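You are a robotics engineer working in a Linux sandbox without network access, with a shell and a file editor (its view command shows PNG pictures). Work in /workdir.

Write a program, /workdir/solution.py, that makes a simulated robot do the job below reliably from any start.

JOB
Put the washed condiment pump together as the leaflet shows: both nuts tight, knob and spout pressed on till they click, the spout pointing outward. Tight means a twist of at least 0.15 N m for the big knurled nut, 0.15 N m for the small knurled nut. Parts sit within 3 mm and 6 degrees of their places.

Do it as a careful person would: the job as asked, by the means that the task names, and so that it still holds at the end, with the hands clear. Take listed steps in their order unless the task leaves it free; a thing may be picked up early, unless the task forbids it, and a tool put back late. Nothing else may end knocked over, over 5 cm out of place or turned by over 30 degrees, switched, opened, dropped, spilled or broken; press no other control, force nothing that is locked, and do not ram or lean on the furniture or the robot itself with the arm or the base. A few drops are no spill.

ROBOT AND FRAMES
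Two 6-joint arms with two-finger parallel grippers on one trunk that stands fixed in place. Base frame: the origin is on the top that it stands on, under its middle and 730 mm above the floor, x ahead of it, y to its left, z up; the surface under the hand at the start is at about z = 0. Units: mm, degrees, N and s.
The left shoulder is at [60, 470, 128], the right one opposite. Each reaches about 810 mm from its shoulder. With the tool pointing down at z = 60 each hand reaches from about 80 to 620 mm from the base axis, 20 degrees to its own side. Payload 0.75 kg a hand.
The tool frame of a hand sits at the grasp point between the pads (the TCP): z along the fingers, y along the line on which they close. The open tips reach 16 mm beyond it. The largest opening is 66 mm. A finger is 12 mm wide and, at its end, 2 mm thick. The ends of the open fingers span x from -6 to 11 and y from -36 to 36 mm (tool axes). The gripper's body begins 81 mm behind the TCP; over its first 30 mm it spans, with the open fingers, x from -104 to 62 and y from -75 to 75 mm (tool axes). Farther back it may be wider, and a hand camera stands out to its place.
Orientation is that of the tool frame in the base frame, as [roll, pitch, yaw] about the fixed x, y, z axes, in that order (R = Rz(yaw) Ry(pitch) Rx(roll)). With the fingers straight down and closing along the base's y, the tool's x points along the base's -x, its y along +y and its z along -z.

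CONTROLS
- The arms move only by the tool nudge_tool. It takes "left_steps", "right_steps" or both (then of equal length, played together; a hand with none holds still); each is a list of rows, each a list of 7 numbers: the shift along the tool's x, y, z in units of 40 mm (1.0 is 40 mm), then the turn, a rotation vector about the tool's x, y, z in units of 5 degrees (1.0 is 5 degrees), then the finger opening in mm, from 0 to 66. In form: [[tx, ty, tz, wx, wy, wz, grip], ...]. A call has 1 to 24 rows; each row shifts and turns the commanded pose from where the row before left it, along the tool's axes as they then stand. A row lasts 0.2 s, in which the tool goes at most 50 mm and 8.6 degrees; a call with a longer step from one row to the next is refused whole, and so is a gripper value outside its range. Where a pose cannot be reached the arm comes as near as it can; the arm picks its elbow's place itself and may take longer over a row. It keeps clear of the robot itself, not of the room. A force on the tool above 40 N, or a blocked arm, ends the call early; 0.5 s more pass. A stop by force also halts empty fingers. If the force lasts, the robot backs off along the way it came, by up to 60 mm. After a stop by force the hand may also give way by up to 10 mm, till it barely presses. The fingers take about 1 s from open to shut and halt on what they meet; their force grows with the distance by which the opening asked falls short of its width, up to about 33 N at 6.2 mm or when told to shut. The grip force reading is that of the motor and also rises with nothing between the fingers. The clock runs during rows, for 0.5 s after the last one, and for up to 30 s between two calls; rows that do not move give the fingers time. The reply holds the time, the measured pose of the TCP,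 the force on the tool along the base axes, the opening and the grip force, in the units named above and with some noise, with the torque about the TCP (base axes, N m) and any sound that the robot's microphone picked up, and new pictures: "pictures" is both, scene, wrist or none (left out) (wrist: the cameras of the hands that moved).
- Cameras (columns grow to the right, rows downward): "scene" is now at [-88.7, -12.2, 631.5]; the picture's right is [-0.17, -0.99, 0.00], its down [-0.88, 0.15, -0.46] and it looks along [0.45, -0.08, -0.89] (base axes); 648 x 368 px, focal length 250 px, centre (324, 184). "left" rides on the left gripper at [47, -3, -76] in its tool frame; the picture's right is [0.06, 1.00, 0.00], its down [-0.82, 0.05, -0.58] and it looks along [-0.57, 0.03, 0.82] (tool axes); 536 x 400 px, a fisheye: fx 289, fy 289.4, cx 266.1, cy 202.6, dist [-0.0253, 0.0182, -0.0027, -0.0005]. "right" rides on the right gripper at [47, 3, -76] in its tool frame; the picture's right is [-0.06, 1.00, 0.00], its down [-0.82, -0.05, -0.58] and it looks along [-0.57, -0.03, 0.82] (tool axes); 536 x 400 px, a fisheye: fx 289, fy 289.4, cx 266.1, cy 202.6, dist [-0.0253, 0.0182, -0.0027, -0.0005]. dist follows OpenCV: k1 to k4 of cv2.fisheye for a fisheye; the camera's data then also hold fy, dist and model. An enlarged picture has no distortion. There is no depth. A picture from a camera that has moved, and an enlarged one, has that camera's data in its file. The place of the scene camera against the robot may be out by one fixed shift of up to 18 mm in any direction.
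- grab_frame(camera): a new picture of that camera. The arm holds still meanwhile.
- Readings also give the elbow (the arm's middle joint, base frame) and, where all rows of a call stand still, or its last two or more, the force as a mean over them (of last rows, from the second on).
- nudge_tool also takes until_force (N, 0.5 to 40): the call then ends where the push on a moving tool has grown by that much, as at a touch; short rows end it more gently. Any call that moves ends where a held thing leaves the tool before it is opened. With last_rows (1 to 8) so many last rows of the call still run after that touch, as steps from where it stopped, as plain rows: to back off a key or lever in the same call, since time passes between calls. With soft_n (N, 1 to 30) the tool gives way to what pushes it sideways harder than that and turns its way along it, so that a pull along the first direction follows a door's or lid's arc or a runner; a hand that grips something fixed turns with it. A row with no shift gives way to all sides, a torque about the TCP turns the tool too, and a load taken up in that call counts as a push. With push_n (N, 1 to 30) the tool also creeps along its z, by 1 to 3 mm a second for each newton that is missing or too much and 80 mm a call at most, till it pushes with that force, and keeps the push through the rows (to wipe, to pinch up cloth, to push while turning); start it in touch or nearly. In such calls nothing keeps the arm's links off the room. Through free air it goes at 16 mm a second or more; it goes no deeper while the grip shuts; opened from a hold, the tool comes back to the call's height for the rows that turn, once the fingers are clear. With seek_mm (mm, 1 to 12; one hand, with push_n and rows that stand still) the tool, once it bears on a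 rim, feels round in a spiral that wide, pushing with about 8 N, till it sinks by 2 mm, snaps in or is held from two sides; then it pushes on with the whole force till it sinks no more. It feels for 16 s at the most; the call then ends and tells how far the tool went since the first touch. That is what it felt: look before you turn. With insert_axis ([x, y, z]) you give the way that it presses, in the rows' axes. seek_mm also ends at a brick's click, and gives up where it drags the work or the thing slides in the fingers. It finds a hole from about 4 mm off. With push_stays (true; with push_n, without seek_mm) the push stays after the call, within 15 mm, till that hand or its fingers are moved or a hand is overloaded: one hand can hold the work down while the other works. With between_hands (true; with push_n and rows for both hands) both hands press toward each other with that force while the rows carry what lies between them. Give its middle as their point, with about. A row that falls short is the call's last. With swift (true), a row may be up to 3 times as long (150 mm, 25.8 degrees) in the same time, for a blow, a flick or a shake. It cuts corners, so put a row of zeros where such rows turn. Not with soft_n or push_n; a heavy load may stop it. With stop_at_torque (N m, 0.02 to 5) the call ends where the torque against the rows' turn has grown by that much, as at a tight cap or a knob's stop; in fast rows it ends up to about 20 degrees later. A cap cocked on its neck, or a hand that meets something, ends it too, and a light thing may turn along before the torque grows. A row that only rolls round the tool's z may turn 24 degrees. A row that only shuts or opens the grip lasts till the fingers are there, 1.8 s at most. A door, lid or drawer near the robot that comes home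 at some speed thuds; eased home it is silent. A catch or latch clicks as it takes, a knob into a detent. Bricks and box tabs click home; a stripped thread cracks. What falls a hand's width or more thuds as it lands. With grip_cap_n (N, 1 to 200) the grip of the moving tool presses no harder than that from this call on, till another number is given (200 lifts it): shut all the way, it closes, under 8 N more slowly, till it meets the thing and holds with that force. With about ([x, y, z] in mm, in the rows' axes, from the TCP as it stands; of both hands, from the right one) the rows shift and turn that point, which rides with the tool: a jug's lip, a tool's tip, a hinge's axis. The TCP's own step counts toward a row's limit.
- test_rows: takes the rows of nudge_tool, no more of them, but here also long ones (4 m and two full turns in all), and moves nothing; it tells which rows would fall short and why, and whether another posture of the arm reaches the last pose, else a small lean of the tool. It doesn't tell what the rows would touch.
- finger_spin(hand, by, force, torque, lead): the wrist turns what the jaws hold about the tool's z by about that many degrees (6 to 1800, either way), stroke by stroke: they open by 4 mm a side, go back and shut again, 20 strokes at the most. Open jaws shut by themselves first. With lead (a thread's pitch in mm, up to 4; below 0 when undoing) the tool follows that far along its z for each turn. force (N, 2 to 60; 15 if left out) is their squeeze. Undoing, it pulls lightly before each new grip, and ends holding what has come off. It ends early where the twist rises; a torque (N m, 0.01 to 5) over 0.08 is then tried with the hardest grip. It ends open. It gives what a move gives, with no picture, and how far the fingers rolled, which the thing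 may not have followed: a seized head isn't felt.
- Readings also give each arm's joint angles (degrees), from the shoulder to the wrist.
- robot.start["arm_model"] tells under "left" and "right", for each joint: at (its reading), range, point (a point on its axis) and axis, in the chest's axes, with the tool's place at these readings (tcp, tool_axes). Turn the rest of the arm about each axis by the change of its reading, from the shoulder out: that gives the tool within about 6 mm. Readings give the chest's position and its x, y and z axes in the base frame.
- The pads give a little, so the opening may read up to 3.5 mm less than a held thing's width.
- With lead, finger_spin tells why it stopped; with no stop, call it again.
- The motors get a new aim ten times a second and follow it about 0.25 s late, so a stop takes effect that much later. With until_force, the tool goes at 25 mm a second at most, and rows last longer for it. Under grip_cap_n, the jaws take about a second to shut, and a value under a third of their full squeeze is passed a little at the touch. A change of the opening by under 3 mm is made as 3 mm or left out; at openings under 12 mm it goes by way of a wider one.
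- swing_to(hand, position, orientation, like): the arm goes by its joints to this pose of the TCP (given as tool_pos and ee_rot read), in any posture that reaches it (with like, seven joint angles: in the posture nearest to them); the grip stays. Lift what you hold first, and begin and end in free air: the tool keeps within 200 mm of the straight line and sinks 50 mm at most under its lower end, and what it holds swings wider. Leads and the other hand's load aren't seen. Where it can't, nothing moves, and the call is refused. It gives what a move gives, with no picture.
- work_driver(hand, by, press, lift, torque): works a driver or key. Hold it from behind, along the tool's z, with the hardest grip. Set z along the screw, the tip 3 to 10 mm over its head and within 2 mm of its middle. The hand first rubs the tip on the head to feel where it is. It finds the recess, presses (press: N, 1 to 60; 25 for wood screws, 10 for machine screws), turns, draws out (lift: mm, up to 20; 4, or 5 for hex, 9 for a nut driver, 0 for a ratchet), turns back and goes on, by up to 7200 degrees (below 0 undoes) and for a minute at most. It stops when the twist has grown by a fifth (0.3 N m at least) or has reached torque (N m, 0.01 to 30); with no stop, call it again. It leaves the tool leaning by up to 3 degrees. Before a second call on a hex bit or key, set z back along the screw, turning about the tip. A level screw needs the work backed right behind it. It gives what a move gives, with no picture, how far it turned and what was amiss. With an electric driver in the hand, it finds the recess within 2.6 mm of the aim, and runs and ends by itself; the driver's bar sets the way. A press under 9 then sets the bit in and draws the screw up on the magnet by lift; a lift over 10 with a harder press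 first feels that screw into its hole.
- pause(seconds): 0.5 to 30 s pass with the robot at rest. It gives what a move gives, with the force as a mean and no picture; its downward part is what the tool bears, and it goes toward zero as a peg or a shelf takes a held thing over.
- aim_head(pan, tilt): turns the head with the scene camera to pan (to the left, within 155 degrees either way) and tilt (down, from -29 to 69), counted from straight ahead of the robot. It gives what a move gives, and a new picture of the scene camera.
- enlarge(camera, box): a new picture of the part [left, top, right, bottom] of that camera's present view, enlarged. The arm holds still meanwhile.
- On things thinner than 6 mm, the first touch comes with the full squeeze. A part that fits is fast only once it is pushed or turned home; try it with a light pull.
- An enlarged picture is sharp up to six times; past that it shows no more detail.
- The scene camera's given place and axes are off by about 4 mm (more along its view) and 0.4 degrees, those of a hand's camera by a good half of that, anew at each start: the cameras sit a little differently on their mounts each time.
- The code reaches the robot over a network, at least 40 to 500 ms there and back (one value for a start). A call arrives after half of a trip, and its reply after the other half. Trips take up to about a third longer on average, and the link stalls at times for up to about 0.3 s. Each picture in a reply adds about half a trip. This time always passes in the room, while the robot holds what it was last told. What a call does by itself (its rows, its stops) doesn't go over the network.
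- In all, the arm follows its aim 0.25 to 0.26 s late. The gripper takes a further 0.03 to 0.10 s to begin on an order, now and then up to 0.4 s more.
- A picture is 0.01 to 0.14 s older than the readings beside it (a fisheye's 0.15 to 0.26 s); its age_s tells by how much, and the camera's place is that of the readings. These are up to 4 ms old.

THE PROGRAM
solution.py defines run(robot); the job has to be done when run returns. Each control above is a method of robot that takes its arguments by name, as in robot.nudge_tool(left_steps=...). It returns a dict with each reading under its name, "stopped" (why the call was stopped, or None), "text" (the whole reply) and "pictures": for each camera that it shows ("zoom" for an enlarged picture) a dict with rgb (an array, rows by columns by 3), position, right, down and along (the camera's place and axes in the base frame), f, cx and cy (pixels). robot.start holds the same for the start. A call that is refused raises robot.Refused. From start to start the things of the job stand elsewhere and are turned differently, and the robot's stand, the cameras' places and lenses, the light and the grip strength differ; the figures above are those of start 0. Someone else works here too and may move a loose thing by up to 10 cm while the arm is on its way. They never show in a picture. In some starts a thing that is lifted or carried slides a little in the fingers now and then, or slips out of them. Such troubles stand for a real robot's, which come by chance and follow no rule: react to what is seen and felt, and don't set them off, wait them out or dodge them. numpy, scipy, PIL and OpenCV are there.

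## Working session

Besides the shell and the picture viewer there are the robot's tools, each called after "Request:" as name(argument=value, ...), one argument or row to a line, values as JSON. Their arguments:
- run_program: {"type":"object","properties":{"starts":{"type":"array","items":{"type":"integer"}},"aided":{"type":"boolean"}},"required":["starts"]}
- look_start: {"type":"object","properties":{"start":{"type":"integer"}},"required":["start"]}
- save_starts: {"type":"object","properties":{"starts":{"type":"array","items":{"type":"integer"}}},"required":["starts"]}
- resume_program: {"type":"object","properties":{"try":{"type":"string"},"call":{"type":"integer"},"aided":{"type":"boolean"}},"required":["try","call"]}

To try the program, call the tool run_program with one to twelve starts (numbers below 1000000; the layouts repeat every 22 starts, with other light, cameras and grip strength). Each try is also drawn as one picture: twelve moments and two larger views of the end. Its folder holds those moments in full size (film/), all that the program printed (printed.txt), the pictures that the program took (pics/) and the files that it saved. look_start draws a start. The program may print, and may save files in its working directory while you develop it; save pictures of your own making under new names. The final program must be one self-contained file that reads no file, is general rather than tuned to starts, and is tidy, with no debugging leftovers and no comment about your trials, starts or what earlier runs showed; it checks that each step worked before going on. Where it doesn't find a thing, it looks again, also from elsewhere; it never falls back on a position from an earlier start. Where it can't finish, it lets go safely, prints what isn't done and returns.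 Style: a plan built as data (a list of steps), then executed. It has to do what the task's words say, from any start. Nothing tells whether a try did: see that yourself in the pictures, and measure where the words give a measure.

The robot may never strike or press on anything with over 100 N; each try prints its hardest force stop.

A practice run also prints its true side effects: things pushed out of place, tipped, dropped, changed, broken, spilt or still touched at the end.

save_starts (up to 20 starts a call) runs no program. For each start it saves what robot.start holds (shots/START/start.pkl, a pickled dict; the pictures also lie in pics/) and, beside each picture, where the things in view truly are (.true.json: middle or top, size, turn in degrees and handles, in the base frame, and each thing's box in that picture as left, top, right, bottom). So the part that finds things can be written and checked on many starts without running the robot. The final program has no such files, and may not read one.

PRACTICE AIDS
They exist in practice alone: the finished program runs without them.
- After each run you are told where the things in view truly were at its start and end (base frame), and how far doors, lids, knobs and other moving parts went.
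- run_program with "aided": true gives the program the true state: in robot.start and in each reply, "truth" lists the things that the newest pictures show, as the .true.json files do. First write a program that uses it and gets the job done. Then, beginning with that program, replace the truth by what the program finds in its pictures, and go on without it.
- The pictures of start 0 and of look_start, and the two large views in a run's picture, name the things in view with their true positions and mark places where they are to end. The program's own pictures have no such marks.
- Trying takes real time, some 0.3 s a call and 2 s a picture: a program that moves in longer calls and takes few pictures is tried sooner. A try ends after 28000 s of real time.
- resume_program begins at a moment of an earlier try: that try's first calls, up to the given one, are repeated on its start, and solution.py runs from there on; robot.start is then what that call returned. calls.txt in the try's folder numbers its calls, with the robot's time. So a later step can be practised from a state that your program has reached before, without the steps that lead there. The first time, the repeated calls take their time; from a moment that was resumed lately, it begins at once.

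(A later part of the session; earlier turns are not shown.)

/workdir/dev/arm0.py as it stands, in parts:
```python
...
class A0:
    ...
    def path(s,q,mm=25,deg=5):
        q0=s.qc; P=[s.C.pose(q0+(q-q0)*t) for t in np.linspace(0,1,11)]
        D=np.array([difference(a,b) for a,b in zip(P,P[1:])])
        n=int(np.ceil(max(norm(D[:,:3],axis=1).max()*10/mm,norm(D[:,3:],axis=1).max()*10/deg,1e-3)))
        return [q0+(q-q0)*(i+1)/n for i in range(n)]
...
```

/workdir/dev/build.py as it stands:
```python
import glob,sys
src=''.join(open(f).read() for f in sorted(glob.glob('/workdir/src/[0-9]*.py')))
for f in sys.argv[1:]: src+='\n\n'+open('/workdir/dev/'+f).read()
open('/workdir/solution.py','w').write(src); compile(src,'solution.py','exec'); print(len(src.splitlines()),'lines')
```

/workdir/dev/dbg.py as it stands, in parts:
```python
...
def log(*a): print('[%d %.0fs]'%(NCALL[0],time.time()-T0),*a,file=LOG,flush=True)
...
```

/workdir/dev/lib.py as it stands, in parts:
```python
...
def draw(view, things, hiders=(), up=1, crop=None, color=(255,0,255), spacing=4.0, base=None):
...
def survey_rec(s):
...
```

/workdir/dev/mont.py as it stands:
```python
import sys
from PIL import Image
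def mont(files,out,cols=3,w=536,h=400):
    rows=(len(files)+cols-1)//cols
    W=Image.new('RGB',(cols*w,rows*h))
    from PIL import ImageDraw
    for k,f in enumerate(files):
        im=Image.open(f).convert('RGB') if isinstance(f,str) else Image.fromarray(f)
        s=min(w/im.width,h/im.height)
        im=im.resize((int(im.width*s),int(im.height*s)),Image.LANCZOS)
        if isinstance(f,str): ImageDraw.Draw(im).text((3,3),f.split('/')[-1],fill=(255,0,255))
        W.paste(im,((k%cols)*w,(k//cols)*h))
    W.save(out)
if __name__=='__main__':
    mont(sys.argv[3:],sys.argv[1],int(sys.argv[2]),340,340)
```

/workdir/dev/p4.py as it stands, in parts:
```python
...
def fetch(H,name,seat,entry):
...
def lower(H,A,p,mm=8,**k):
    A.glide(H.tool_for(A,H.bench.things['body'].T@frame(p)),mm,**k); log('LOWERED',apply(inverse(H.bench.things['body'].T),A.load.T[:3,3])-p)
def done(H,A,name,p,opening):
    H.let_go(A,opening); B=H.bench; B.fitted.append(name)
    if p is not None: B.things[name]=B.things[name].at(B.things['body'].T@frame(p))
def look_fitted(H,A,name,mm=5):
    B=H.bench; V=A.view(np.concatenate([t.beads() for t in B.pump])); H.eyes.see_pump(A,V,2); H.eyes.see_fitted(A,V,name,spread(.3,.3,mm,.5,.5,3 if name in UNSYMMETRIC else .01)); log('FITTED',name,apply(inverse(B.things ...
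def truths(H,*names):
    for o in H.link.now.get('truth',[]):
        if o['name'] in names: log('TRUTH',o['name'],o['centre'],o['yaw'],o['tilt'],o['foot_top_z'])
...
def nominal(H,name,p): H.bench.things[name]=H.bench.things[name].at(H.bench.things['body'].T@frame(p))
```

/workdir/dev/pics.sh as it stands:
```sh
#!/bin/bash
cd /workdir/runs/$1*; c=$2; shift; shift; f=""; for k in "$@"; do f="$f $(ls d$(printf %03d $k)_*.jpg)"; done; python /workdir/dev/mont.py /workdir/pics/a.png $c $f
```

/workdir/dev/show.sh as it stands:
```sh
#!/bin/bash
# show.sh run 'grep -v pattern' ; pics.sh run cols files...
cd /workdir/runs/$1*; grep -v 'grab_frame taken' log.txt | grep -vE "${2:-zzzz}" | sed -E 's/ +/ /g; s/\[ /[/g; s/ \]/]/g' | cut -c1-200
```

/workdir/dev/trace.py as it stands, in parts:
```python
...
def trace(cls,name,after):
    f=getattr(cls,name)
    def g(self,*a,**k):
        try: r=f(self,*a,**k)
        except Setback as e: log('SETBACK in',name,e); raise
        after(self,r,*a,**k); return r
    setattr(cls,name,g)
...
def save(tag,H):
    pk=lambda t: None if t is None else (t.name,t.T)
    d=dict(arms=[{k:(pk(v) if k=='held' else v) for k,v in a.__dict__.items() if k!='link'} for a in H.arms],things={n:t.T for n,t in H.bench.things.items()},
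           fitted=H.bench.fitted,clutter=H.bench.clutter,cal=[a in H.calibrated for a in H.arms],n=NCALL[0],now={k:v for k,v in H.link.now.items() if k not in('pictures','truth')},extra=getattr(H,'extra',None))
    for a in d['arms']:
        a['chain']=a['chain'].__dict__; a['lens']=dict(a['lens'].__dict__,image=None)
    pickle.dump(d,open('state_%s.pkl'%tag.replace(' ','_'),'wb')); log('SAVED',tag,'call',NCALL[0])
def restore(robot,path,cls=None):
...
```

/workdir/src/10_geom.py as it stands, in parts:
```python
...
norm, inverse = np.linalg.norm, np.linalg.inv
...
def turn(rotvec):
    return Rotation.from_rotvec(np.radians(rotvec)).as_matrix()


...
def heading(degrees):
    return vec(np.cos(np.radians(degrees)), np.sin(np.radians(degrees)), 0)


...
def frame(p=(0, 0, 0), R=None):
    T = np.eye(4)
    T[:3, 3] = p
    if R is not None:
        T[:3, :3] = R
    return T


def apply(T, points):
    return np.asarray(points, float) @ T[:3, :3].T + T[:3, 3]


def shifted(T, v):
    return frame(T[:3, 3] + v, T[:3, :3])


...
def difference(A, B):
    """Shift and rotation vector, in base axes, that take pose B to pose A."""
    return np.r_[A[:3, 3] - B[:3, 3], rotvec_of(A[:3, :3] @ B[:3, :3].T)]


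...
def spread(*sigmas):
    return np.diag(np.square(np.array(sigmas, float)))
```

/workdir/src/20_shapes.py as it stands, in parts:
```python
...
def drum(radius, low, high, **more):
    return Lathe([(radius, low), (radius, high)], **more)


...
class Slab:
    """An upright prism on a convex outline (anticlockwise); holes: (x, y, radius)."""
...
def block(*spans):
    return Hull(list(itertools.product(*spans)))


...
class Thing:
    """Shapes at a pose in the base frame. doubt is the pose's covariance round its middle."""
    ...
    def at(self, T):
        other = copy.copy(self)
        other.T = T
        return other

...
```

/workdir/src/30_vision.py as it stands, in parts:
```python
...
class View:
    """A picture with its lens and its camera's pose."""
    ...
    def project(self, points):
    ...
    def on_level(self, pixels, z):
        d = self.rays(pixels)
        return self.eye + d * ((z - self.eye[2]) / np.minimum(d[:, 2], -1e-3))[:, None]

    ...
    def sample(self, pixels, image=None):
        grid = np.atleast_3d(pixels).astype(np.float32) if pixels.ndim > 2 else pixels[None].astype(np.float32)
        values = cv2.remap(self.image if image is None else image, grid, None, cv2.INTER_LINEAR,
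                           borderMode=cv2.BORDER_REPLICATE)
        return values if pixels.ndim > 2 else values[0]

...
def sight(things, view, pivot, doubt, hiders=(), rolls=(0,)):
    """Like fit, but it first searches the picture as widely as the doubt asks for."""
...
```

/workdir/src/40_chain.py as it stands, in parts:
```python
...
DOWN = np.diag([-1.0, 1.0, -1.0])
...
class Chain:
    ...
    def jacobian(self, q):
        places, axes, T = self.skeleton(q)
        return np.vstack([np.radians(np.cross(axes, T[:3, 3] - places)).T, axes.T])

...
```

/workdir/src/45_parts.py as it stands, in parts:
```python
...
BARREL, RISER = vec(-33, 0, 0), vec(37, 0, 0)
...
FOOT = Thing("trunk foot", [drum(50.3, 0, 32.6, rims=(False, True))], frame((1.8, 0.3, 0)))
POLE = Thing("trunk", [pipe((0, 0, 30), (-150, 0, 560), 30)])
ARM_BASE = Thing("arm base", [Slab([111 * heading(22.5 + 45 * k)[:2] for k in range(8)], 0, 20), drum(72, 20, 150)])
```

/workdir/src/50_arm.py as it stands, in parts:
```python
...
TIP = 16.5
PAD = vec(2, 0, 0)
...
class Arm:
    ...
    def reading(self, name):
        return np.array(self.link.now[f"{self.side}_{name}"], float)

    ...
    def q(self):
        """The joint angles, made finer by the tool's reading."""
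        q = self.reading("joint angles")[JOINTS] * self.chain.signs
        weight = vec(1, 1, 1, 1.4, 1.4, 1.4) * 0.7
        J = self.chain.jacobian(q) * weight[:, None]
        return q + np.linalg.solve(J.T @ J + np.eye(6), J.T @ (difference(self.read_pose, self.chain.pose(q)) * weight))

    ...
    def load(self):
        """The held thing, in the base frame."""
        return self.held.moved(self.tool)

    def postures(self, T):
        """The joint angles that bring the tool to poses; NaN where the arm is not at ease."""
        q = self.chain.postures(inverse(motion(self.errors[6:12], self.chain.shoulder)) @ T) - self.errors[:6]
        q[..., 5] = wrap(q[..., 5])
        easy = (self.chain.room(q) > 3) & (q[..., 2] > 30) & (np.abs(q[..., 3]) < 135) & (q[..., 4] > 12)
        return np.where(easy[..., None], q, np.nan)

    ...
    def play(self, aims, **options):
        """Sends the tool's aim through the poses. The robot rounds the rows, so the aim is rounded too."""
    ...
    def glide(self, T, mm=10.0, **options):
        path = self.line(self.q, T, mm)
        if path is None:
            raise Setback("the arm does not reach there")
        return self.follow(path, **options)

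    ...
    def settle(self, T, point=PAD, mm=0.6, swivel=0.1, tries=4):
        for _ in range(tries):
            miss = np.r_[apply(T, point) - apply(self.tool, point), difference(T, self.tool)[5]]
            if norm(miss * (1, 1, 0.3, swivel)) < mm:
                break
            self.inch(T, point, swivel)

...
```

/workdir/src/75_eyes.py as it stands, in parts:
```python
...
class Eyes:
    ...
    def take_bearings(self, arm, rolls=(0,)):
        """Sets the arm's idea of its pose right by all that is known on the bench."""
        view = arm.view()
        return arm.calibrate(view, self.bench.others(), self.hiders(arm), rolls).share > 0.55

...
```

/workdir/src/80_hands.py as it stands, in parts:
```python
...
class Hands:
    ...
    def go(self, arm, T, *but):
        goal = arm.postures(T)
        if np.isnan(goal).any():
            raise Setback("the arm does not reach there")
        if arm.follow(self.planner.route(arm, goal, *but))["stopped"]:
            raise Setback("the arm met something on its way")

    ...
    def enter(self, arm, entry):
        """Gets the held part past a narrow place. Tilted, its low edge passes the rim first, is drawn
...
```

```bash
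cd /workdir; dev/show.sh 040 'inch|cal |pump 0' | tail -75
```

```text
[369 142s] glide miss [0.65 0.15 5.96 0.65 0.12 -0.14] F [-4.6 -4.8 5.]
[369 142s] LOWERED [0.62 0.36 6.05]
[370 144s] grip 40 39.8 0.1
[371 145s] glide miss [0.9 0.22 0.59 0.07 -0.56 0.1] F [2.6 -0.4 0.7]
[372 147s] see_fitted spout 0.68 [0.66 -0.25 -1.07 0.32 -0.84 2.55] d002_see_fitted_spout.jpg
[372 147s] FITTED spout [37.68 -0.19 115.93] 0.9 body [361.29 -211.37 0.23] -4.2
[372 147s] TRUTH pump body [361.0, -212.0, 64.0] -4.0 0 [0.0, 128.0]
[372 147s] TRUTH pump spout [425.0, -214.0, 136.0] 0.0 0 [116.0, 156.0]
[374 152s] go right [38.32 13.69 78.97 -2.81 87.57 27.09] miss [-1.54 3.05 -0.14 0.95 -0.23 0.86] lag [-0.03 -0.33 0.18 0.2 -0.52 0.14]
[376 156s] see_fitted spout 0.83 [-0.14 -0.05 0.09 -0.32 0.21 -0.18] d004_see_fitted_spout.jpg
[376 156s] FITTED spout [37.54 -0.25 116.02] 0.8 body [360.41 -212.03 -0.1] -4.2
[377 158s] glide miss [0.85 2.57 -2.98 0.06 0.19 0.68] F [3.4 2.7 0.8]
[379 160s] SAVED over_spout call 379
[380 162s] PUSH 3 [-0.83 0.83 -0.11 0.49 -0.14 0.46] [6.4 4.8 2.9]
[381 163s] TRUTH pump body [361.0, -212.0, 64.0] -4.0 0 [0.0, 128.0]
[381 163s] TRUTH pump spout [425.0, -214.0, 136.0] 0.0 0 [116.0, 156.0]
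[382 164s] PUSH 6 [-0.91 0.72 -0.08 0.71 -0.39 0.39] [4.4 4.5 6.2]
[383 165s] TRUTH pump body [361.0, -212.0, 64.0] -4.0 0 [0.0, 128.0]
[383 165s] TRUTH pump spout [425.0, -214.0, 136.0] 0.0 0 [116.0, 156.0]
[384 167s] PUSH 9 [-0.92 0.71 -0.06 0.87 -0.61 0.33] [1.7 2.4 9.6]
[385 167s] TRUTH pump body [361.0, -212.0, 64.0] -4.0 0 [0.0, 128.0]
[385 167s] TRUTH pump spout [425.0, -214.0, 136.0] 0.0 0 [116.0, 156.0]
[386 169s] PUSH 12 [-1.11 0.61 -0.05 1.26 -1.12 0.36] [2. 2.3 11.8]
[387 170s] TRUTH pump body [361.0, -212.0, 64.0] -4.0 0 [0.0, 128.0]
[387 170s] TRUTH pump spout [425.0, -214.0, 136.0] 0.0 0 [116.0, 156.0]
[388 171s] PUSH 15 [-1.18 0.51 0. 1.55 -1.48 0.33] [0.6 0.6 15.4]
[389 172s] TRUTH pump body [361.0, -212.0, 64.0] -4.0 0 [0.0, 128.0]
[389 172s] TRUTH pump spout [425.0, -214.0, 136.0] 0.0 0 [116.0, 156.0]
[390 174s] PUSH 18 [-1.16 0.51 0. 1.61 -1.53 0.27] [-1.4 -0.5 17.]
[391 175s] TRUTH pump body [361.0, -212.0, 64.0] -4.0 0 [0.0, 128.0]
[391 175s] TRUTH pump spout [425.0, -214.0, 136.0] 0.0 0 [115.0, 156.0]
[392 177s] PUSH 21 [-1.18 0.47 0. 1.8 -1.86 0.22] [-1.4 0.6 18.8]
[393 178s] TRUTH pump body [361.0, -212.0, 64.0] -4.0 0 [0.0, 128.0]
[393 178s] TRUTH pump spout [425.0, -214.0, 136.0] 0.0 0 [115.0, 156.0]
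[394 179s] PUSH 24 [-1.18 0.47 -0.08 1.91 -1.99 0.21] [-3.5 -1.4 21.9]
[395 180s] TRUTH pump body [361.0, -212.0, 64.0] -4.0 0 [0.0, 128.0]
[395 180s] TRUTH pump spout [425.0, -214.0, 135.0] 0.0 0 [115.0, 156.0]
[396 182s] TEXT nudge_tool heard: snap
[396 182s] PUSH 27 [-1.58 0.26 -1.17 2.03 -2.16 0.15] [-5.2 -3.1 26.7]
[397 183s] TRUTH pump body [361.0, -212.0, 64.0] -4.0 0 [0.0, 128.0]
[397 183s] TRUTH pump spout [425.0, -214.0, 135.0] 0.0 0 [114.0, 155.0]
[398 184s] PUSH 30 [-1.55 0.27 -1.14 2.21 -2.38 0.14] [-5.9 -3.2 31.5]
[399 186s] TRUTH pump body [361.0, -212.0, 64.0] -4.0 0 [0.0, 128.0]
[399 186s] TRUTH pump spout [425.0, -214.0, 135.0] 0.0 0 [114.0, 155.0]
[400 187s] glide miss [-0.85 0.14 0.31 0.11 -0.12 0.34] F [-4.2 -3.4 -2.6]
[401 189s] see_fitted spout 0.68 [-0.28 0.11 -2.04 0.2 0.52 1.98] d006_see_fitted_spout.jpg
[401 189s] FITTED spout [37.25 -0.16 113.98] 0.1 body [359.88 -211.35 -0.2] -4.2
[401 189s] TRUTH pump body [361.0, -212.0, 64.0] -4.0 0 [0.0, 128.0]
[401 189s] TRUTH pump spout [425.0, -214.0, 135.0] 0.0 0 [115.0, 155.0]
[401 189s] SAVED spout call 401
```

```bash
cd /workdir; python - <<'E'
import sys; sys.path.insert(0,'dev')
from mont import mont
import glob
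mont([glob.glob('runs/040_start0/d%03d_*.jpg'%k)[0] for k in (2,4,6)],'pics/a.png',3,536,536)
E
```

```text
(no output)
```

View /workdir/pics/a.png

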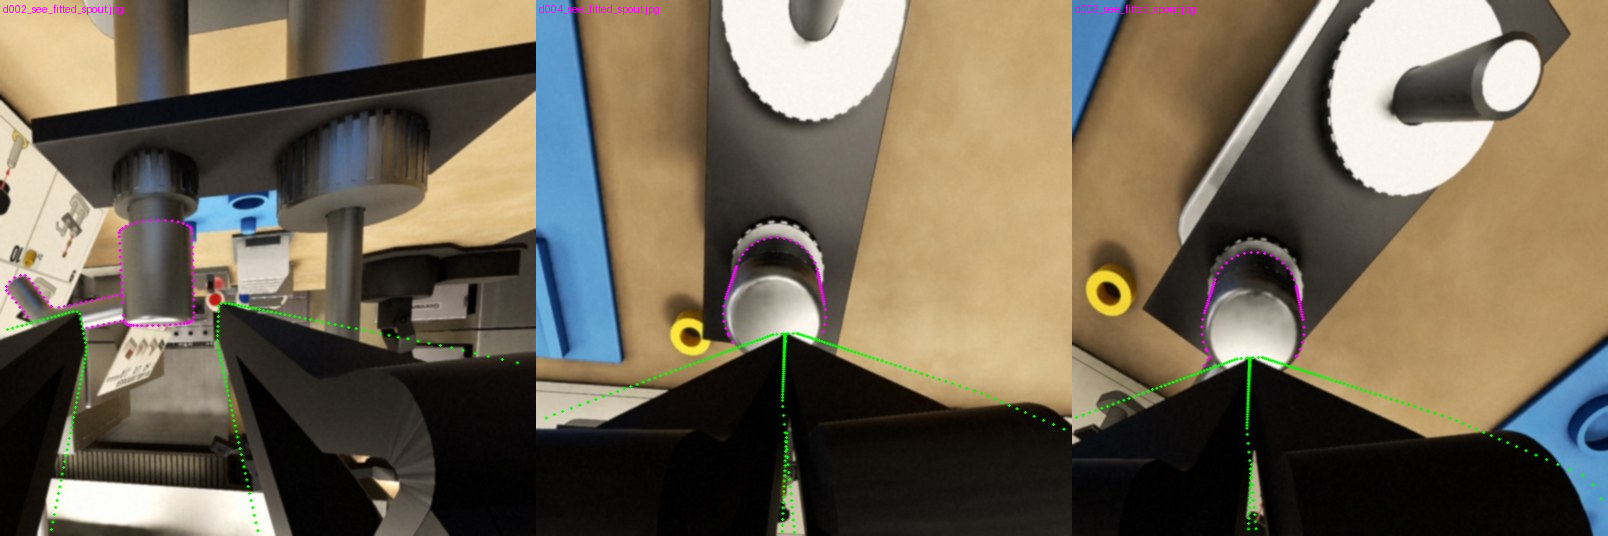

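```bash
cd /workdir; cat > dev/p6.py <<'E'
def run(robot):
    H=restore(robot,'040_start0/state_spout.pkl'); A=H.arms[0]; B=H.bench; nominal(H,'spout',RISER+114.5*Z); A.grip=40; rec=[]
    for name,z in (('first collar',114),('second collar',129)):
        c=fetch(H,name,BARREL+z*Z,ROD); H.enter(A,ROD); lower(H,A,BARREL+(z+3)*Z); done(H,A,name,BARREL+z*Z,32); look_fitted(H,A,name,2); truths(H,'pump body','portion collar'); save(name,H)
    name='knob'; c=fetch(H,name,BARREL+160*Z,ROD); save('knob_held',H); H.enter(A,ROD); save('knob_in',H)
    lower(H,A,BARREL+160*Z,3);  done(H,A,name,None,46); look_fitted(H,A,name,4); truths(H,'pump body','plunger knob','plunger')
    A.grip=0
    top=lambda h: frame(apply(B.things[name].T,26*Z)+(TIP+h)*Z-turn(Z*A.q[0])@DOWN@PAD,turn(Z*A.q[0])@DOWN)
    H.go(A,top(25)); H.eyes.take_bearings(A); look_fitted(H,A,name,1); A.glide(top(5)); A.settle(top(3),mm=1); save('over_knob',H)
    T=top(0)
    for k in range(1,18):
        A.trace([shifted(T,-3*k*Z)],2,ease=False) if k==1 else A.play([shifted(A.aim,-3*Z)]*2); log('PUSH',3*k,difference(A.tool,T),A.reading('ft_force')); 
        rec.append((A.aim,A.read_pose,A.q,A.reading('ft_force'),A.reading('moment'),A.lag)); pickle.dump((rec,A.chain.__dict__),open('rec.pkl','wb'))
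        H.link('grab_frame',camera='right'); truths(H,'pump body','plunger knob','plunger')
        if A.reading('ft_force')[2]>30: break
    A.glide(shifted(T,30*Z),learn=0); look_fitted(H,A,name,4); truths(H,'pump body','plunger knob','plunger'); save('knob',H)
E
python dev/build.py dbg.py trace.py p4.py p6.py
```

```text
1632 lines
```

Request:
resume_program(
  try="040_start0",
  call=401,
  aided=true,
)

```text
start 0: the program ran to its end; ended at 879 s after 99 calls; force stops 0; side effects: none; picture: runs/041_start0/film.png
truly, at the start (base frame, mm): pump body middle [364.0, -208.0, 64.0], turned -5.0 degrees; inlet ball middle [406.0, -9.0, 18.0], turned 36.0 degrees; outlet ball middle [464.0, -43.0, 7.0], turned -135.0 degrees; spring middle [428.0, 75.0, 37.0], turned -17.0 degrees; plunger middle [116.0, 1.0, 49.0], turned -24.0 degrees; cover plate middle [451.0, -407.0, 24.0], turned -91.0 degrees; portion collar middle [267.0, -455.0, 16.0], turned 30.0 degrees; portion collar middle [467.0, -265.0, 8.0], turned 19.0 degrees; big knurled nut middle [231.0, -126.0, 11.0], turned -151.0 degrees; small knurled nut middle [331.0, -313.0, 15.0], turned -177.0 degrees; plunger knob middle [213.0, -224.0, 13.0], turned 66.0 degrees; pump spout middle [511.0, 121.0, 17.0], turned 95.0 degrees; divider middle [334.0, 380.0, 36.0], turned -90.0 degrees; dispenser lid middle [439.0, 540.0, 18.0], turned -90.0 degrees; divider middle [334.0, 347.0, 36.0], turned -90.0 degrees; label dispenser middle [304.0, 540.0, 35.0], turned -90.0 degrees
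truly, at the end (base frame, mm): pump body middle [361.0, -212.0, 64.0], turned -4.0 degrees; cover plate middle [360.0, -212.0, 89.0], turned -3.0 degrees; portion collar middle [328.0, -209.0, 121.0], turned 114.0 degrees; portion collar middle [328.0, -209.0, 136.0], turned -78.0 degrees; big knurled nut middle [328.0, -209.0, 103.0], turned -62.0 degrees; small knurled nut middle [398.0, -214.0, 100.0], turned 56.0 degrees; plunger knob middle [328.0, -209.0, 177.0], turned 40.0 degrees; pump spout middle [425.0, -214.0, 135.0], turned 0.0 degrees; divider middle [334.0, 380.0, 36.0], turned -90.0 degrees; label dispenser middle [304.0, 540.0, 35.0], turned -90.0 degrees; divider middle [334.0, 347.0, 36.0], turned -90.0 degrees; divider middle [334.0, 314.0, 36.0], turned -90.0 degrees; dispenser lid middle [439.0, 540.0, 18.0], turned -90.0 degrees; drying board middle [377.0, -406.0, 10.0], turned -91.0 degrees; leaflet middle [608.0, -170.0, 133.0], turned -90.0 degrees; divider middle [334.0, 281.0, 36.0], turned -90.0 degrees
```

```bash
cd /workdir; dev/show.sh 041 'inch|cal |pump 0|glide|TRUTH pump body|^\S+ \S+ go ' | tail -125
```

```text
[401 37s] PLAN first collar direct right cost 2.8 open 40 tilt -10.0 [1.07 -18.5 151.6 4.59 39.37 -37.54] [40.32 4.68 102.88 6.82 71.67 -81.46] [327.39 -208.52 113.92]
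[404 44s] see first collar 0.86 [0.08 -0.08 0.14 -0.03 -0.04 0.] d001_see_first_collar.jpg
[407 48s] see first collar 0.84 [-0.33 -0.17 0.03 -0. -0.02 0.] d002_see_first_collar.jpg
[409 50s] grip 0 22.8 33.3
[411 53s] see_load first collar 0.85 [0.01 0.17 0.39 0.25 -0.13 0.] d003_see_load_first_collar.jpg
[414 61s] see_fitted plunger 0.79 [-0.13 -0.03 0.01 -0.46 0. 0.] d005_see_fitted_plunger.jpg
[414 61s] see_load first collar 0.77 [0.01 0.01 0.1 -0.07 -0.2 0.] d006_see_load_first_collar.jpg
[414 61s] OFFSET [-9.59 12.99 20.42] lean 1.2
[416 65s] see_fitted plunger 0.76 [-0.01 -0.01 -0. 0.02 0.03 -0.] d008_see_fitted_plunger.jpg
[416 65s] see_load first collar 0.81 [-0.01 -0.01 -0.14 -0.13 -0.05 -0.] d009_see_load_first_collar.jpg
[416 65s] OFFSET [-0.95 -3.08 10.5] lean 0.4
[421 76s] see_fitted plunger 0.76 [0.02 -0.01 0. 0.09 0.08 0.] d011_see_fitted_plunger.jpg
[421 76s] see_load first collar 0.83 [-0.02 0.01 -0.04 -0.03 -0. -0.] d012_see_load_first_collar.jpg
[421 76s] OFFSET [-0.6 -0.37 -4.08] lean 0.1
[422 80s] LOWERED [-0.13 -0.3 0.04]
[423 81s] grip 32 32.0 0.1
[425 84s] see_fitted first collar 0.91 [-0.05 -0.02 -0.08 0.2 -0.17 0.] d014_see_fitted_first_collar.jpg
[425 84s] FITTED first collar [-33.05 -0.02 113.92] 0.2 body [360.22 -211.18 0.05] -4.4
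[425 84s] TRUTH portion collar [328.0, -209.0, 121.0] 114.0 0 [114.0, 129.0]
[425 84s] TRUTH portion collar [467.0, -265.0, 8.0] 19.0 0 [0.0, 15.0]
[425 84s] SAVED first collar call 425
[425 86s] PLAN second collar direct right cost 4.9 open 40 tilt -30.0 [15.02 26.5 99.4 33.58 55.56 -103.66] [59.48 -3.75 115.03 -34.89 59.18 75.36] [327.36 -208.59 129.06]
[428 92s] see second collar 0.89 [-0.32 0.62 0.21 0.12 -0.04 0.] d015_see_second_collar.jpg
[431 96s] see second collar 0.87 [-0.26 -0.24 0.04 0.02 -0. 0.] d016_see_second_collar.jpg
[433 99s] grip 0 22.4 33.3
[435 102s] see_load second collar 0.85 [-0.03 -0.04 0.12 -0.03 -0.19 0.] d017_see_load_second_collar.jpg
[439 115s] see_fitted plunger 0.73 [0.01 0.04 0.02 -0.04 -0.1 0.] d019_see_fitted_plunger.jpg
[439 115s] see_load second collar 0.88 [-0.06 0.2 -2.2 0.56 -0.11 0.01] d020_see_load_second_collar.jpg
[439 115s] OFFSET [17.82 -2.55 18.56] lean 1.3
[441 119s] see_fitted plunger 0.70 [-0. 0.01 0.02 -0.02 -0.08 -0.] d022_see_fitted_plunger.jpg
[441 119s] see_load second collar 0.86 [-0.07 0.05 -0. 0.17 0.12 0.] d023_see_load_second_collar.jpg
[441 119s] OFFSET [0.33 -0.99 10.93] lean 0.7
[446 129s] see_fitted plunger 0.82 [-0.01 -0.03 -0. 0.07 -0.18 -0.] d025_see_fitted_plunger.jpg
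[446 129s] see_load second collar 0.87 [-0.08 -0.04 0.03 -0.14 0.1 0.] d026_see_load_second_collar.jpg
[446 129s] OFFSET [0.21 -0.22 -7.6] lean 0.5
[447 133s] LOWERED [0.59 0.43 -0.2]
[448 134s] grip 32 32.3 0.0
[450 137s] see_fitted second collar 0.91 [-0.01 0.11 0.21 -0.01 -0.33 -0.] d028_see_fitted_second_collar.jpg
[450 137s] FITTED second collar [-33.02 0.1 129.21] 0.3 body [359.95 -212.28 -0.28] -4.5
[450 137s] TRUTH portion collar [328.0, -209.0, 121.0] 114.0 0 [114.0, 129.0]
[450 137s] TRUTH portion collar [328.0, -209.0, 136.0] -77.0 0 [129.0, 144.0]
[450 137s] SAVED second collar call 450
[450 139s] PLAN knob direct right cost 1.6 open 53 tilt -10.0 [56.19 -3.05 136.39 3.53 38.87 -32.64] [44.25 -2.08 100.78 -1.23 72.79 -14.56] [327.49 -209.13 159.8]
[453 146s] see knob 0.82 [-0.08 -1.08 -0.1 0.04 -0. 0.] d029_see_knob.jpg
[456 150s] see knob 0.83 [0.26 0.27 -0.06 0.09 -0.06 -0.] d030_see_knob.jpg
[461 156s] grip 0 36.0 33.6
[463 160s] see_load knob 0.77 [-0.24 -0.36 0.44 -1.37 0.23 0.] d031_see_load_knob.jpg
[466 168s] see_fitted plunger 0.80 [-0.04 0.04 0. -0.02 0.28 0.] d033_see_fitted_plunger.jpg
[466 168s] see_load knob 0.85 [-0.08 -0.02 0. -0.15 0.28 -0.] d034_see_load_knob.jpg
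[466 168s] OFFSET [10.93 19.01 18.32] lean 1.0
[466 168s] SAVED knob_held call 466
[468 172s] see_fitted plunger 0.89 [-0.01 0. -0. 0.02 -0.02 -0.] d036_see_fitted_plunger.jpg
[468 172s] see_load knob 0.82 [0.21 -0.08 -0.01 -0.18 -0.57 -0.] d037_see_load_knob.jpg
[468 172s] OFFSET [0.41 2.21 9.05] lean 0.2
[473 183s] see_fitted plunger 0.00 [0. 0. 0. 0. 0. 0.] d039_see_fitted_plunger.jpg
[473 183s] see_load knob 0.84 [-0.16 0.02 0.01 0.01 0.44 0.] d040_see_load_knob.jpg
[473 183s] OFFSET [-0.56 0.19 -5.82] lean 0.5
[473 183s] SAVED knob_in call 473
[474 187s] LOWERED [0.95 0.88 5.64]
[475 188s] grip 46 46.2 0.1
[477 191s] see_fitted knob 0.87 [-0.6 0.19 -2.03 -0.49 -0.14 0.] d042_see_fitted_knob.jpg
[477 191s] FITTED knob [-32.67 1.02 163.61] 0.8 body [360.63 -210.72 0.04] -4.4
[477 191s] TRUTH plunger [328.0, -209.0, 125.0] -64.0 0 [76.0, 174.0]
[477 191s] TRUTH plunger knob [328.0, -209.0, 178.0] 39.0 0 [165.0, 191.0]
[480 195s] see_fitted knob 0.90 [-0.17 -0.3 -0.48 -0.12 -0.06 0.] d044_see_fitted_knob.jpg
[480 195s] FITTED knob [-32.81 0.71 163.13] 0.8 body [360.52 -210.87 0.03] -4.4
[482 198s] SAVED over_knob call 482
[483 200s] PUSH 3 [-0.6 -0.86 2.2 0.61 -0.73 -0.04] [4.3 4.2 7.2]
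[484 201s] TRUTH plunger [328.0, -209.0, 125.0] -64.0 0 [76.0, 174.0]
[484 201s] TRUTH plunger knob [328.0, -209.0, 178.0] 40.0 0 [165.0, 191.0]
[485 203s] PUSH 6 [-0.99 -1.05 2.13 0.86 -0.97 -0.] [3.6 3.8 9.1]
[486 204s] TRUTH plunger [328.0, -209.0, 125.0] -64.0 0 [76.0, 174.0]
[486 204s] TRUTH plunger knob [328.0, -209.0, 178.0] 40.0 1 [165.0, 191.0]
[487 206s] PUSH 9 [-0.97 -0.97 2.14 1.17 -1.37 0.01] [3. 3.1 11.8]
[488 207s] TRUTH plunger [328.0, -209.0, 125.0] -64.0 0 [76.0, 174.0]
[488 207s] TRUTH plunger knob [328.0, -209.0, 178.0] 40.0 1 [165.0, 191.0]
[489 210s] PUSH 12 [-0.67 -0.69 2.06 1.46 -1.68 0.04] [2.7 2.4 14.7]
[490 211s] TRUTH plunger [328.0, -209.0, 125.0] -64.0 0 [76.0, 174.0]
[490 211s] TRUTH plunger knob [328.0, -208.0, 178.0] 40.0 1 [165.0, 191.0]
[491 213s] TEXT nudge_tool heard: snap
[491 213s] PUSH 15 [-0.29 -0.7 0.99 1.77 -1.99 0.] [0.8 1. 18.2]
[492 214s] TRUTH plunger [328.0, -209.0, 125.0] -64.0 0 [76.0, 174.0]
[492 214s] TRUTH plunger knob [328.0, -208.0, 177.0] 40.0 0 [164.0, 190.0]
[493 216s] PUSH 18 [-0.07 -0.5 1.01 2.06 -2.34 0.04] [0.5 -0.3 21.7]
[494 217s] TRUTH plunger [328.0, -208.0, 125.0] -64.0 0 [76.0, 174.0]
[494 217s] TRUTH plunger knob [329.0, -208.0, 177.0] 40.0 0 [164.0, 190.0]
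[495 220s] PUSH 21 [0.16 -0.39 1.33 2.26 -2.54 0.03] [-1.1 -1. 26.8]
[496 221s] TRUTH plunger [329.0, -208.0, 125.0] -64.0 1 [76.0, 174.0]
[496 221s] TRUTH plunger knob [329.0, -208.0, 177.0] 40.0 1 [164.0, 190.0]
[497 223s] PUSH 24 [0.26 -0.4 1.33 2.49 -2.78 0.01] [-1.1 -0.5 31.1]
[498 224s] TRUTH plunger [329.0, -208.0, 125.0] -64.0 1 [76.0, 174.0]
[498 224s] TRUTH plunger knob [329.0, -207.0, 177.0] 40.0 1 [164.0, 190.0]
[500 228s] see_fitted knob 0.92 [0.06 -0.12 -0.64 -0.24 -0.03 0.] d046_see_fitted_knob.jpg
[500 228s] FITTED knob [-32.74 0.58 162.49] 0.9 body [361.32 -210.82 -0.] -4.4
[500 228s] TRUTH plunger [328.0, -209.0, 125.0] -64.0 0 [76.0, 174.0]
[500 228s] TRUTH plunger knob [328.0, -209.0, 177.0] 40.0 0 [164.0, 190.0]
[500 228s] SAVED knob call 500
```

```bash
cd /workdir; cat > dev/t28.py <<'E'
from lib import *
rec,cd=pickle.load(open('/workdir/runs/041_start0/rec.pkl','rb'))
C=Chain.__new__(Chain); C.__dict__=cd
D=[];Tq=[]
for aim,rp,q,F,M,lag in rec:
    qa=C.postures(aim); J=C.jacobian(q)   # mm/deg, deg/deg
    tau=(J[:3]*180/np.pi/1000).T@F+J[3:].T@M
    D.append(qa-q-lag); Tq.append(-tau); print(qa-q-lag,-tau,F,M)
D=np.array(D);Tq=np.array(Tq)
for j in range(6): print(j,np.polyfit(D[:,j],Tq[:,j],1))
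E
cd dev; python t28.py
```

```text
[ 0.    0.17  0.31  0.   -0.03 -0.16] [-0.02  2.01  3.24  0.01  0.97  0.  ] [4.3 4.2 7.2] [-0.09  0.23 -0.01]
[-0.01  0.52  0.44 -0.01 -0.15 -0.09] [-0.09  2.75  3.62  0.01  0.8   0.  ] [3.6 3.8 9.1] [-0.12  0.24 -0.01]
[-0.05  0.88  0.55  0.06 -0.13 -0.1 ] [-0.06  3.88  4.3   0.06  0.68  0.01] [ 3.   3.1 11.8] [-0.09  0.21  0.  ]
[-0.05  1.13  0.79  0.06 -0.19 -0.03] [0.06 4.99 5.   0.16 0.53 0.  ] [ 2.7  2.4 14.7] [-0.13  0.23 -0.01]
[-0.    1.41  0.8   0.05 -0.04  0.01] [-0.03  6.43  5.52  0.07  0.04 -0.01] [ 0.8  1.  18.2] [-0.14  0.31 -0.03]
[-0.02  1.71  1.    0.09 -0.08  0.07] [ 0.23  7.83  6.35  0.29 -0.15 -0.  ] [ 0.5 -0.3 21.7] [-0.17  0.3  -0.02]
[-0.    1.92  1.37  0.08 -0.38  0.1 ] [-0.    9.79  7.49  0.12 -0.5   0.01] [-1.1 -1.  26.8] [-0.17  0.44 -0.01]
[ 0.02  2.2   1.59  0.07 -0.54  0.14] [-0.12 11.32  8.86  0.11 -0.42 -0.01] [-1.1 -0.5 31.1] [-0.22  0.48 -0.03]
0 [-1.21 -0.02]
1 [4.67 0.32]
2 [4.34 1.83]
3 [ 2.08 -0.  ]
4 [2.1  0.65]
5 [-0.04  0.  ]
```

```bash
cd /workdir; sed -n '/^def views_of/,/^def [a-z]/p' dev/models.py; cat > dev/t29.py <<'E'
from lib import *
ims=[]
for s in (0,2,9,14):
    sc,zs,tr=survey_rec(s); V=View(sc)
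    st=pickle.load(open(f'/workdir/shots/{s}/start.pkl','rb')) if os.path.exists(f'/workdir/shots/{s}/start.pkl') else None
    print(s, None if st is None else (st['arm_model']['left']['point'][0],st['arm_model']['right']['point'][0],st['chest position']), V.eye, len(zs))
    ims.append(draw(V,[FOOT]+[ARM_BASE.at(frame((60,y,0))) for y in (470,-470)],[POLE],1.3,spacing=6))
mont(ims,'/workdir/pics/a.png',2,842,478)
E
cd dev; python t29.py
```

```text
def views_of(s):
    scene,zooms,truth=survey_rec(s); T=pickle.load(open('/workdir/dev/camT.pkl','rb'))[s]
    return View(mosaic_of(scene,zooms),T),[View(z,T) for z in zooms[9:]],truth
P1=dict(P0,cr=12,cb=6.3,ch=15,Nr=23.5,Nb=6.3,Nh=21,nr=16.5,nb=11.4,nh=14,pL=148,pW=58,pH=8,px=-33,pb=18.9,qx=37,qb=11.8,
 gr=14.9,gh=16.3,o0=6,o1=9.6,sr=5.9,sh=97.5,kr=18.8,k0=12.2,kf=2.7,ks=10.8,bL=134.4,bW=74.5,bH=17.8,bC=18,bx=-33,br=20.9,bh=85,tr=18,th=107,tb=15.3,rx=37,rr=13.9,rh=85,ur=11,uh=128,ub=7.6)
def world_of(s):
0 ([60.0, 470.0, -48.0], [60.0, -470.0, -48.0], [0.1, -0.1, 128.0]) [-87.4 -10.2 632.3] 15
2 ([60.0, 470.0, -48.0], [60.0, -470.0, -48.0], [-0.2, 0.1, 128.0]) [-87.4 -10.1 632.3] 15
9 ([60.0, 470.0, -48.0], [60.0, -470.0, -48.0], [-0.2, -0.0, 128.2]) [-87.4 -10.1 632.3] 15
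14 ([60.0, 470.0, -48.0], [60.0, -470.0, -48.0], [-0.0, 0.0, 128.0]) [-87.4 -10.1 632.2] 15
```

View /workdir/pics/a.png

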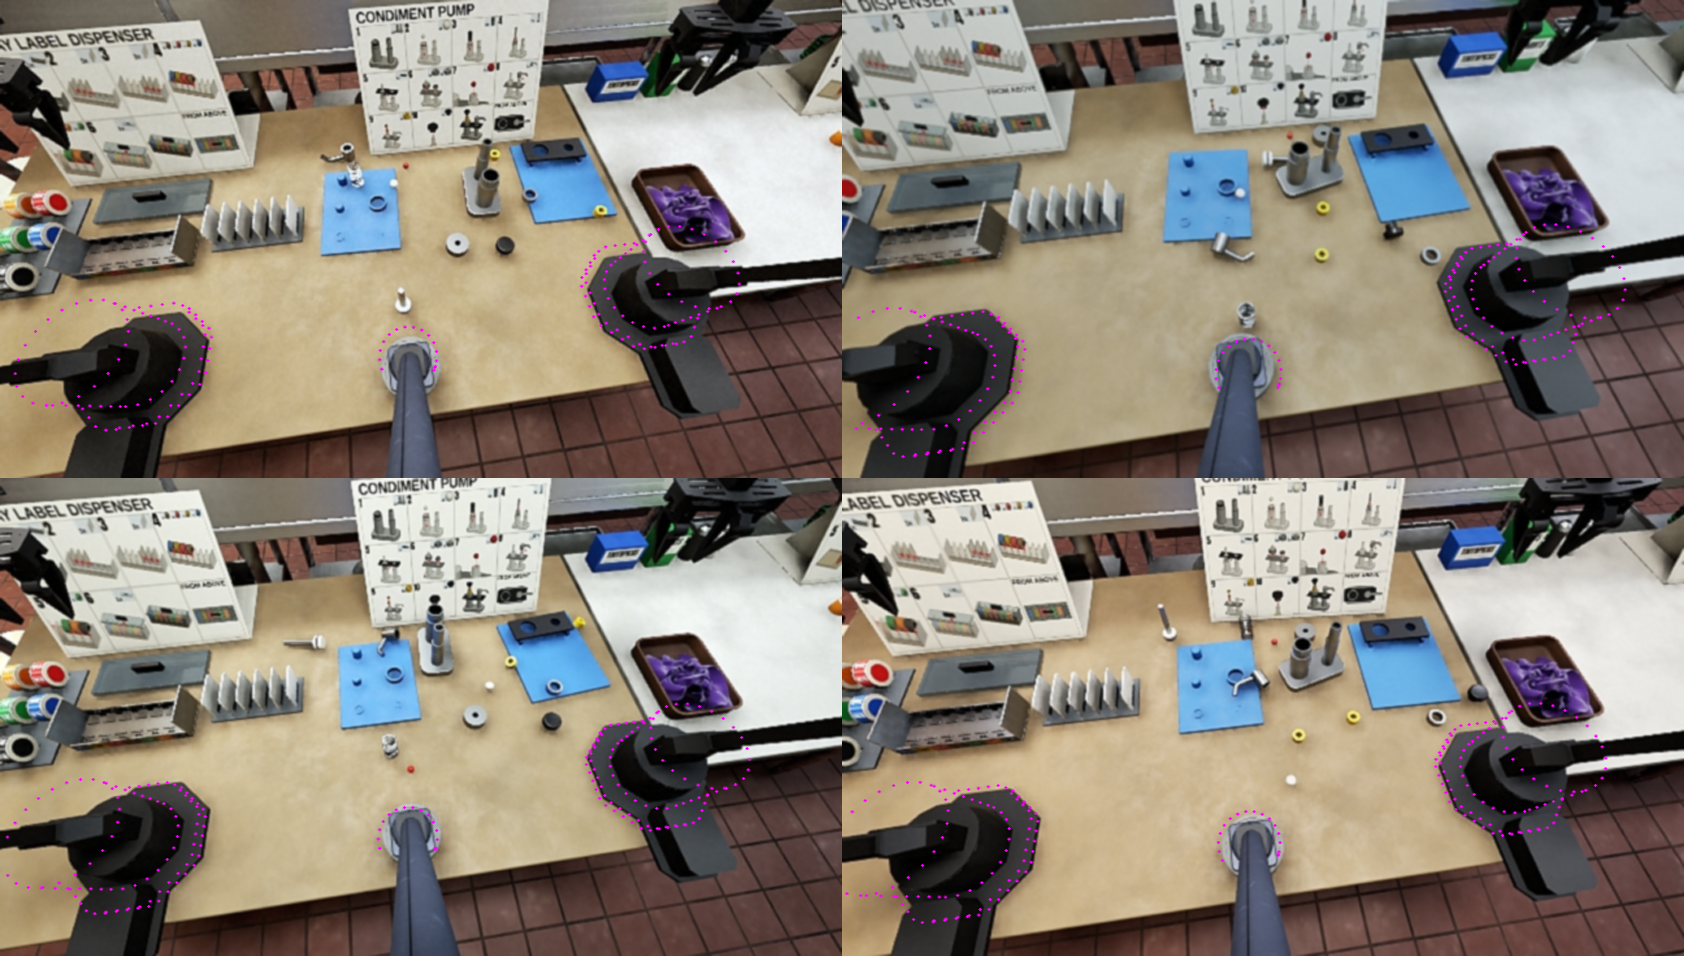

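```bash
cd /workdir; cat > dev/t29.py <<'E'
from lib import *
CT=pickle.load(open('/workdir/dev/camT.pkl','rb'))
Vs=[View(survey_rec(s)[0],CT[s]) for s in range(20)]
print([np.round(difference(V.T,V.told),1).tolist() for V in Vs[:8]])
ims=[]
for c in ((60,470),(60,-470),(0,0)):
    xs=np.arange(150,-150,-.5)+c[0]; ys=np.arange(150,-150,-.5)+c[1]
    P=np.stack([*np.meshgrid(xs,ys,indexing='ij'),np.full((600,600),20.)],-1)
    im=np.median([V.sample(V.project(P.reshape(-1,3)).reshape(600,600,2)) for V in Vs],axis=0)
    im=(np.clip(im/255,0,1)**.5*255).astype(np.uint8)
    for k in range(0,600,100):
        im[k,::4]=(255,0,255); im[::4,k]=(255,0,255)
    ims.append(im)
mont(ims,'/workdir/pics/a.png',3,600,600)
E
cd dev; python t29.py
```

```text
[[17.5, 3.1, -9.5, -0.1, -0.2, 0.1], [-9.7, -5.9, -4.1, 0.1, -0.3, -0.2], [-9.9, -7.5, -0.2, -0.2, 0.0, -0.1], [4.5, -6.6, -6.1, 0.1, -0.1, 0.2], [10.3, -4.1, -6.3, 0.3, -0.2, -0.4], [-13.5, -1.1, -9.4, 0.5, -0.3, 0.4], [-10.8, 13.7, -3.5, 0.1, -0.1, -0.3], [1.3, -9.9, -0.9, 0.2, 0.2, 0.1]]
```

View /workdir/pics/a.png

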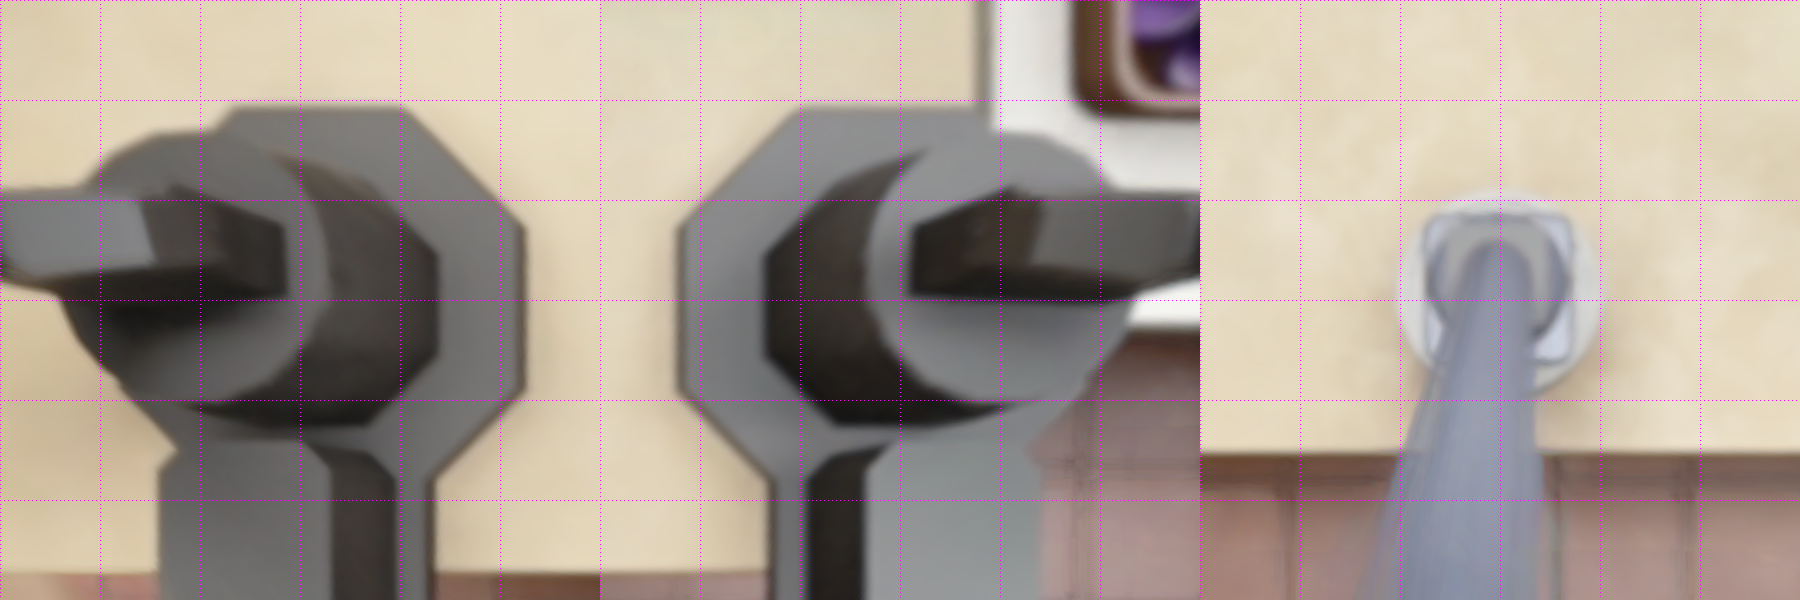

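```bash
cd /workdir; cat > dev/t29.py <<'E'
from lib import *
CT=pickle.load(open('/workdir/dev/camT.pkl','rb'))
R=[survey_rec(s) for s in range(20)]
def stand(a,h):
    pl=[Thing('p',[Slab([a/np.cos(np.pi/8)*heading(22.5+45*k)[:2] for k in range(8)],0,h)],frame((60,y,0))) for y in (470,-470)]
    hid=[Thing('t',[drum(72,h,80),block((-300,-85),(-70,70),(0,60))],frame((60,y,0))) for y in (470,-470)]
    return pl,hid
Vs=[View(R[s][0],CT[s]) for s in range(20)]
P=np.array([(x,y,0) for x in (100,350,550) for y in (-480,-200,150)],float)
for a,h in ((101,5),(102,4),(102,6),(103,5),(102.5,5),(103.5,6)):
    pl,hid=stand(a,h); E=[];S=[]
    for s in range(20):
        V=View(R[s][0]); F=sight(pl+[FOOT],V,V.eye,spread(10,10,10,.3,.3,.3),hid+[POLE]); V.T=inverse(F.move)@V.T
        E.append(V.on_level(Vs[s].project(P),0)-P); S.append(F.share)
    E=np.array(E)[...,:2]; print(a,h,np.min(S).round(2),np.mean(S).round(2),'bias',E.mean(0).ravel().round(1),'sd',E.std(0).max().round(1),'max',np.abs(E-E.mean(0)).max((1,2)).round(1))
E
cd dev; python t29.py
```

```text
101 5 0.58 0.81 bias [-0.7 -2.6 -1.  -1.  -1.3  0.3 -0.4 -1.5 -0.8 -0.5 -1.4  0.  -0.8 -0.7 -1.4 -0.2 -2.2 -0.2] sd 4.3 max [ 5.5  5.3  2.1  1.9  0.7  4.   3.4  2.1  2.3  2.3  1.3  0.8  1.4  1.3  2.7  2.4  3.2  4.3 17.2  1.9]
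102 4 0.57 0.87 bias [-0.7 -0.1 -0.9  0.1 -1.1  0.2 -1.5  1.  -1.7  0.6 -2.  -0.  -2.9  1.9 -3.2  1.  -3.5 -0.2] sd 3.5 max [ 1.7  4.   1.7  0.7  0.9  3.8  2.4  1.1  1.5  2.1  1.7  1.1  2.1  1.8  1.1  1.6  3.5  3.4 13.4  0.6]
102 6 0.56 0.75 bias [-0.6 -0.2 -0.8  0.1 -0.9  0.1 -0.8  0.2 -1.   0.3 -1.3  0.  -1.2  0.5 -1.5  0.4 -1.8 -0. ] sd 3.3 max [ 1.   3.2  1.2  0.4  0.9  3.2  2.   1.1  1.4  2.1  1.5  1.1  1.5  1.8  0.9  1.6  3.   3.3 12.8  0.6]
103 5 0.62 0.83 bias [-0.3  1.4 -0.4  0.5 -0.5 -0.  -0.9  1.6 -0.9  0.8 -0.8  0.2 -1.5  1.8 -1.3  0.9 -1.1  0.4] sd 3.6 max [ 1.   2.4  1.5  0.8  0.8  3.2  2.1  1.3  1.6  2.5  1.8  0.9  1.4  2.   0.5  1.4 10.8  3.9  9.5  0.4]
102.5 5 0.62 0.8 bias [-0.5  0.6 -0.6  0.4 -0.8  0.3 -1.   1.  -1.1  0.7 -1.2  0.3 -1.6  1.4 -1.7  0.9 -1.7  0.3] sd 3.9 max [ 1.1  3.3  1.7  0.8  0.9  3.6  2.4  1.4  1.9  2.7  1.8  1.4  1.7  2.2  0.5  1.5 11.2  3.5 11.   0.6]
103.5 6 0.63 0.8 bias [0.4 1.  0.3 0.3 0.2 0.1 0.1 1.  0.2 0.4 0.4 0.3 0.  1.  0.3 0.5 0.7 0.5] sd 3.7 max [ 4.5  2.8  1.5  1.1  1.7  3.2  2.6  1.6  1.2  1.9  2.1  1.7  1.5  1.5  0.9  1.3 10.6  5.3 10.1  1.1]
```

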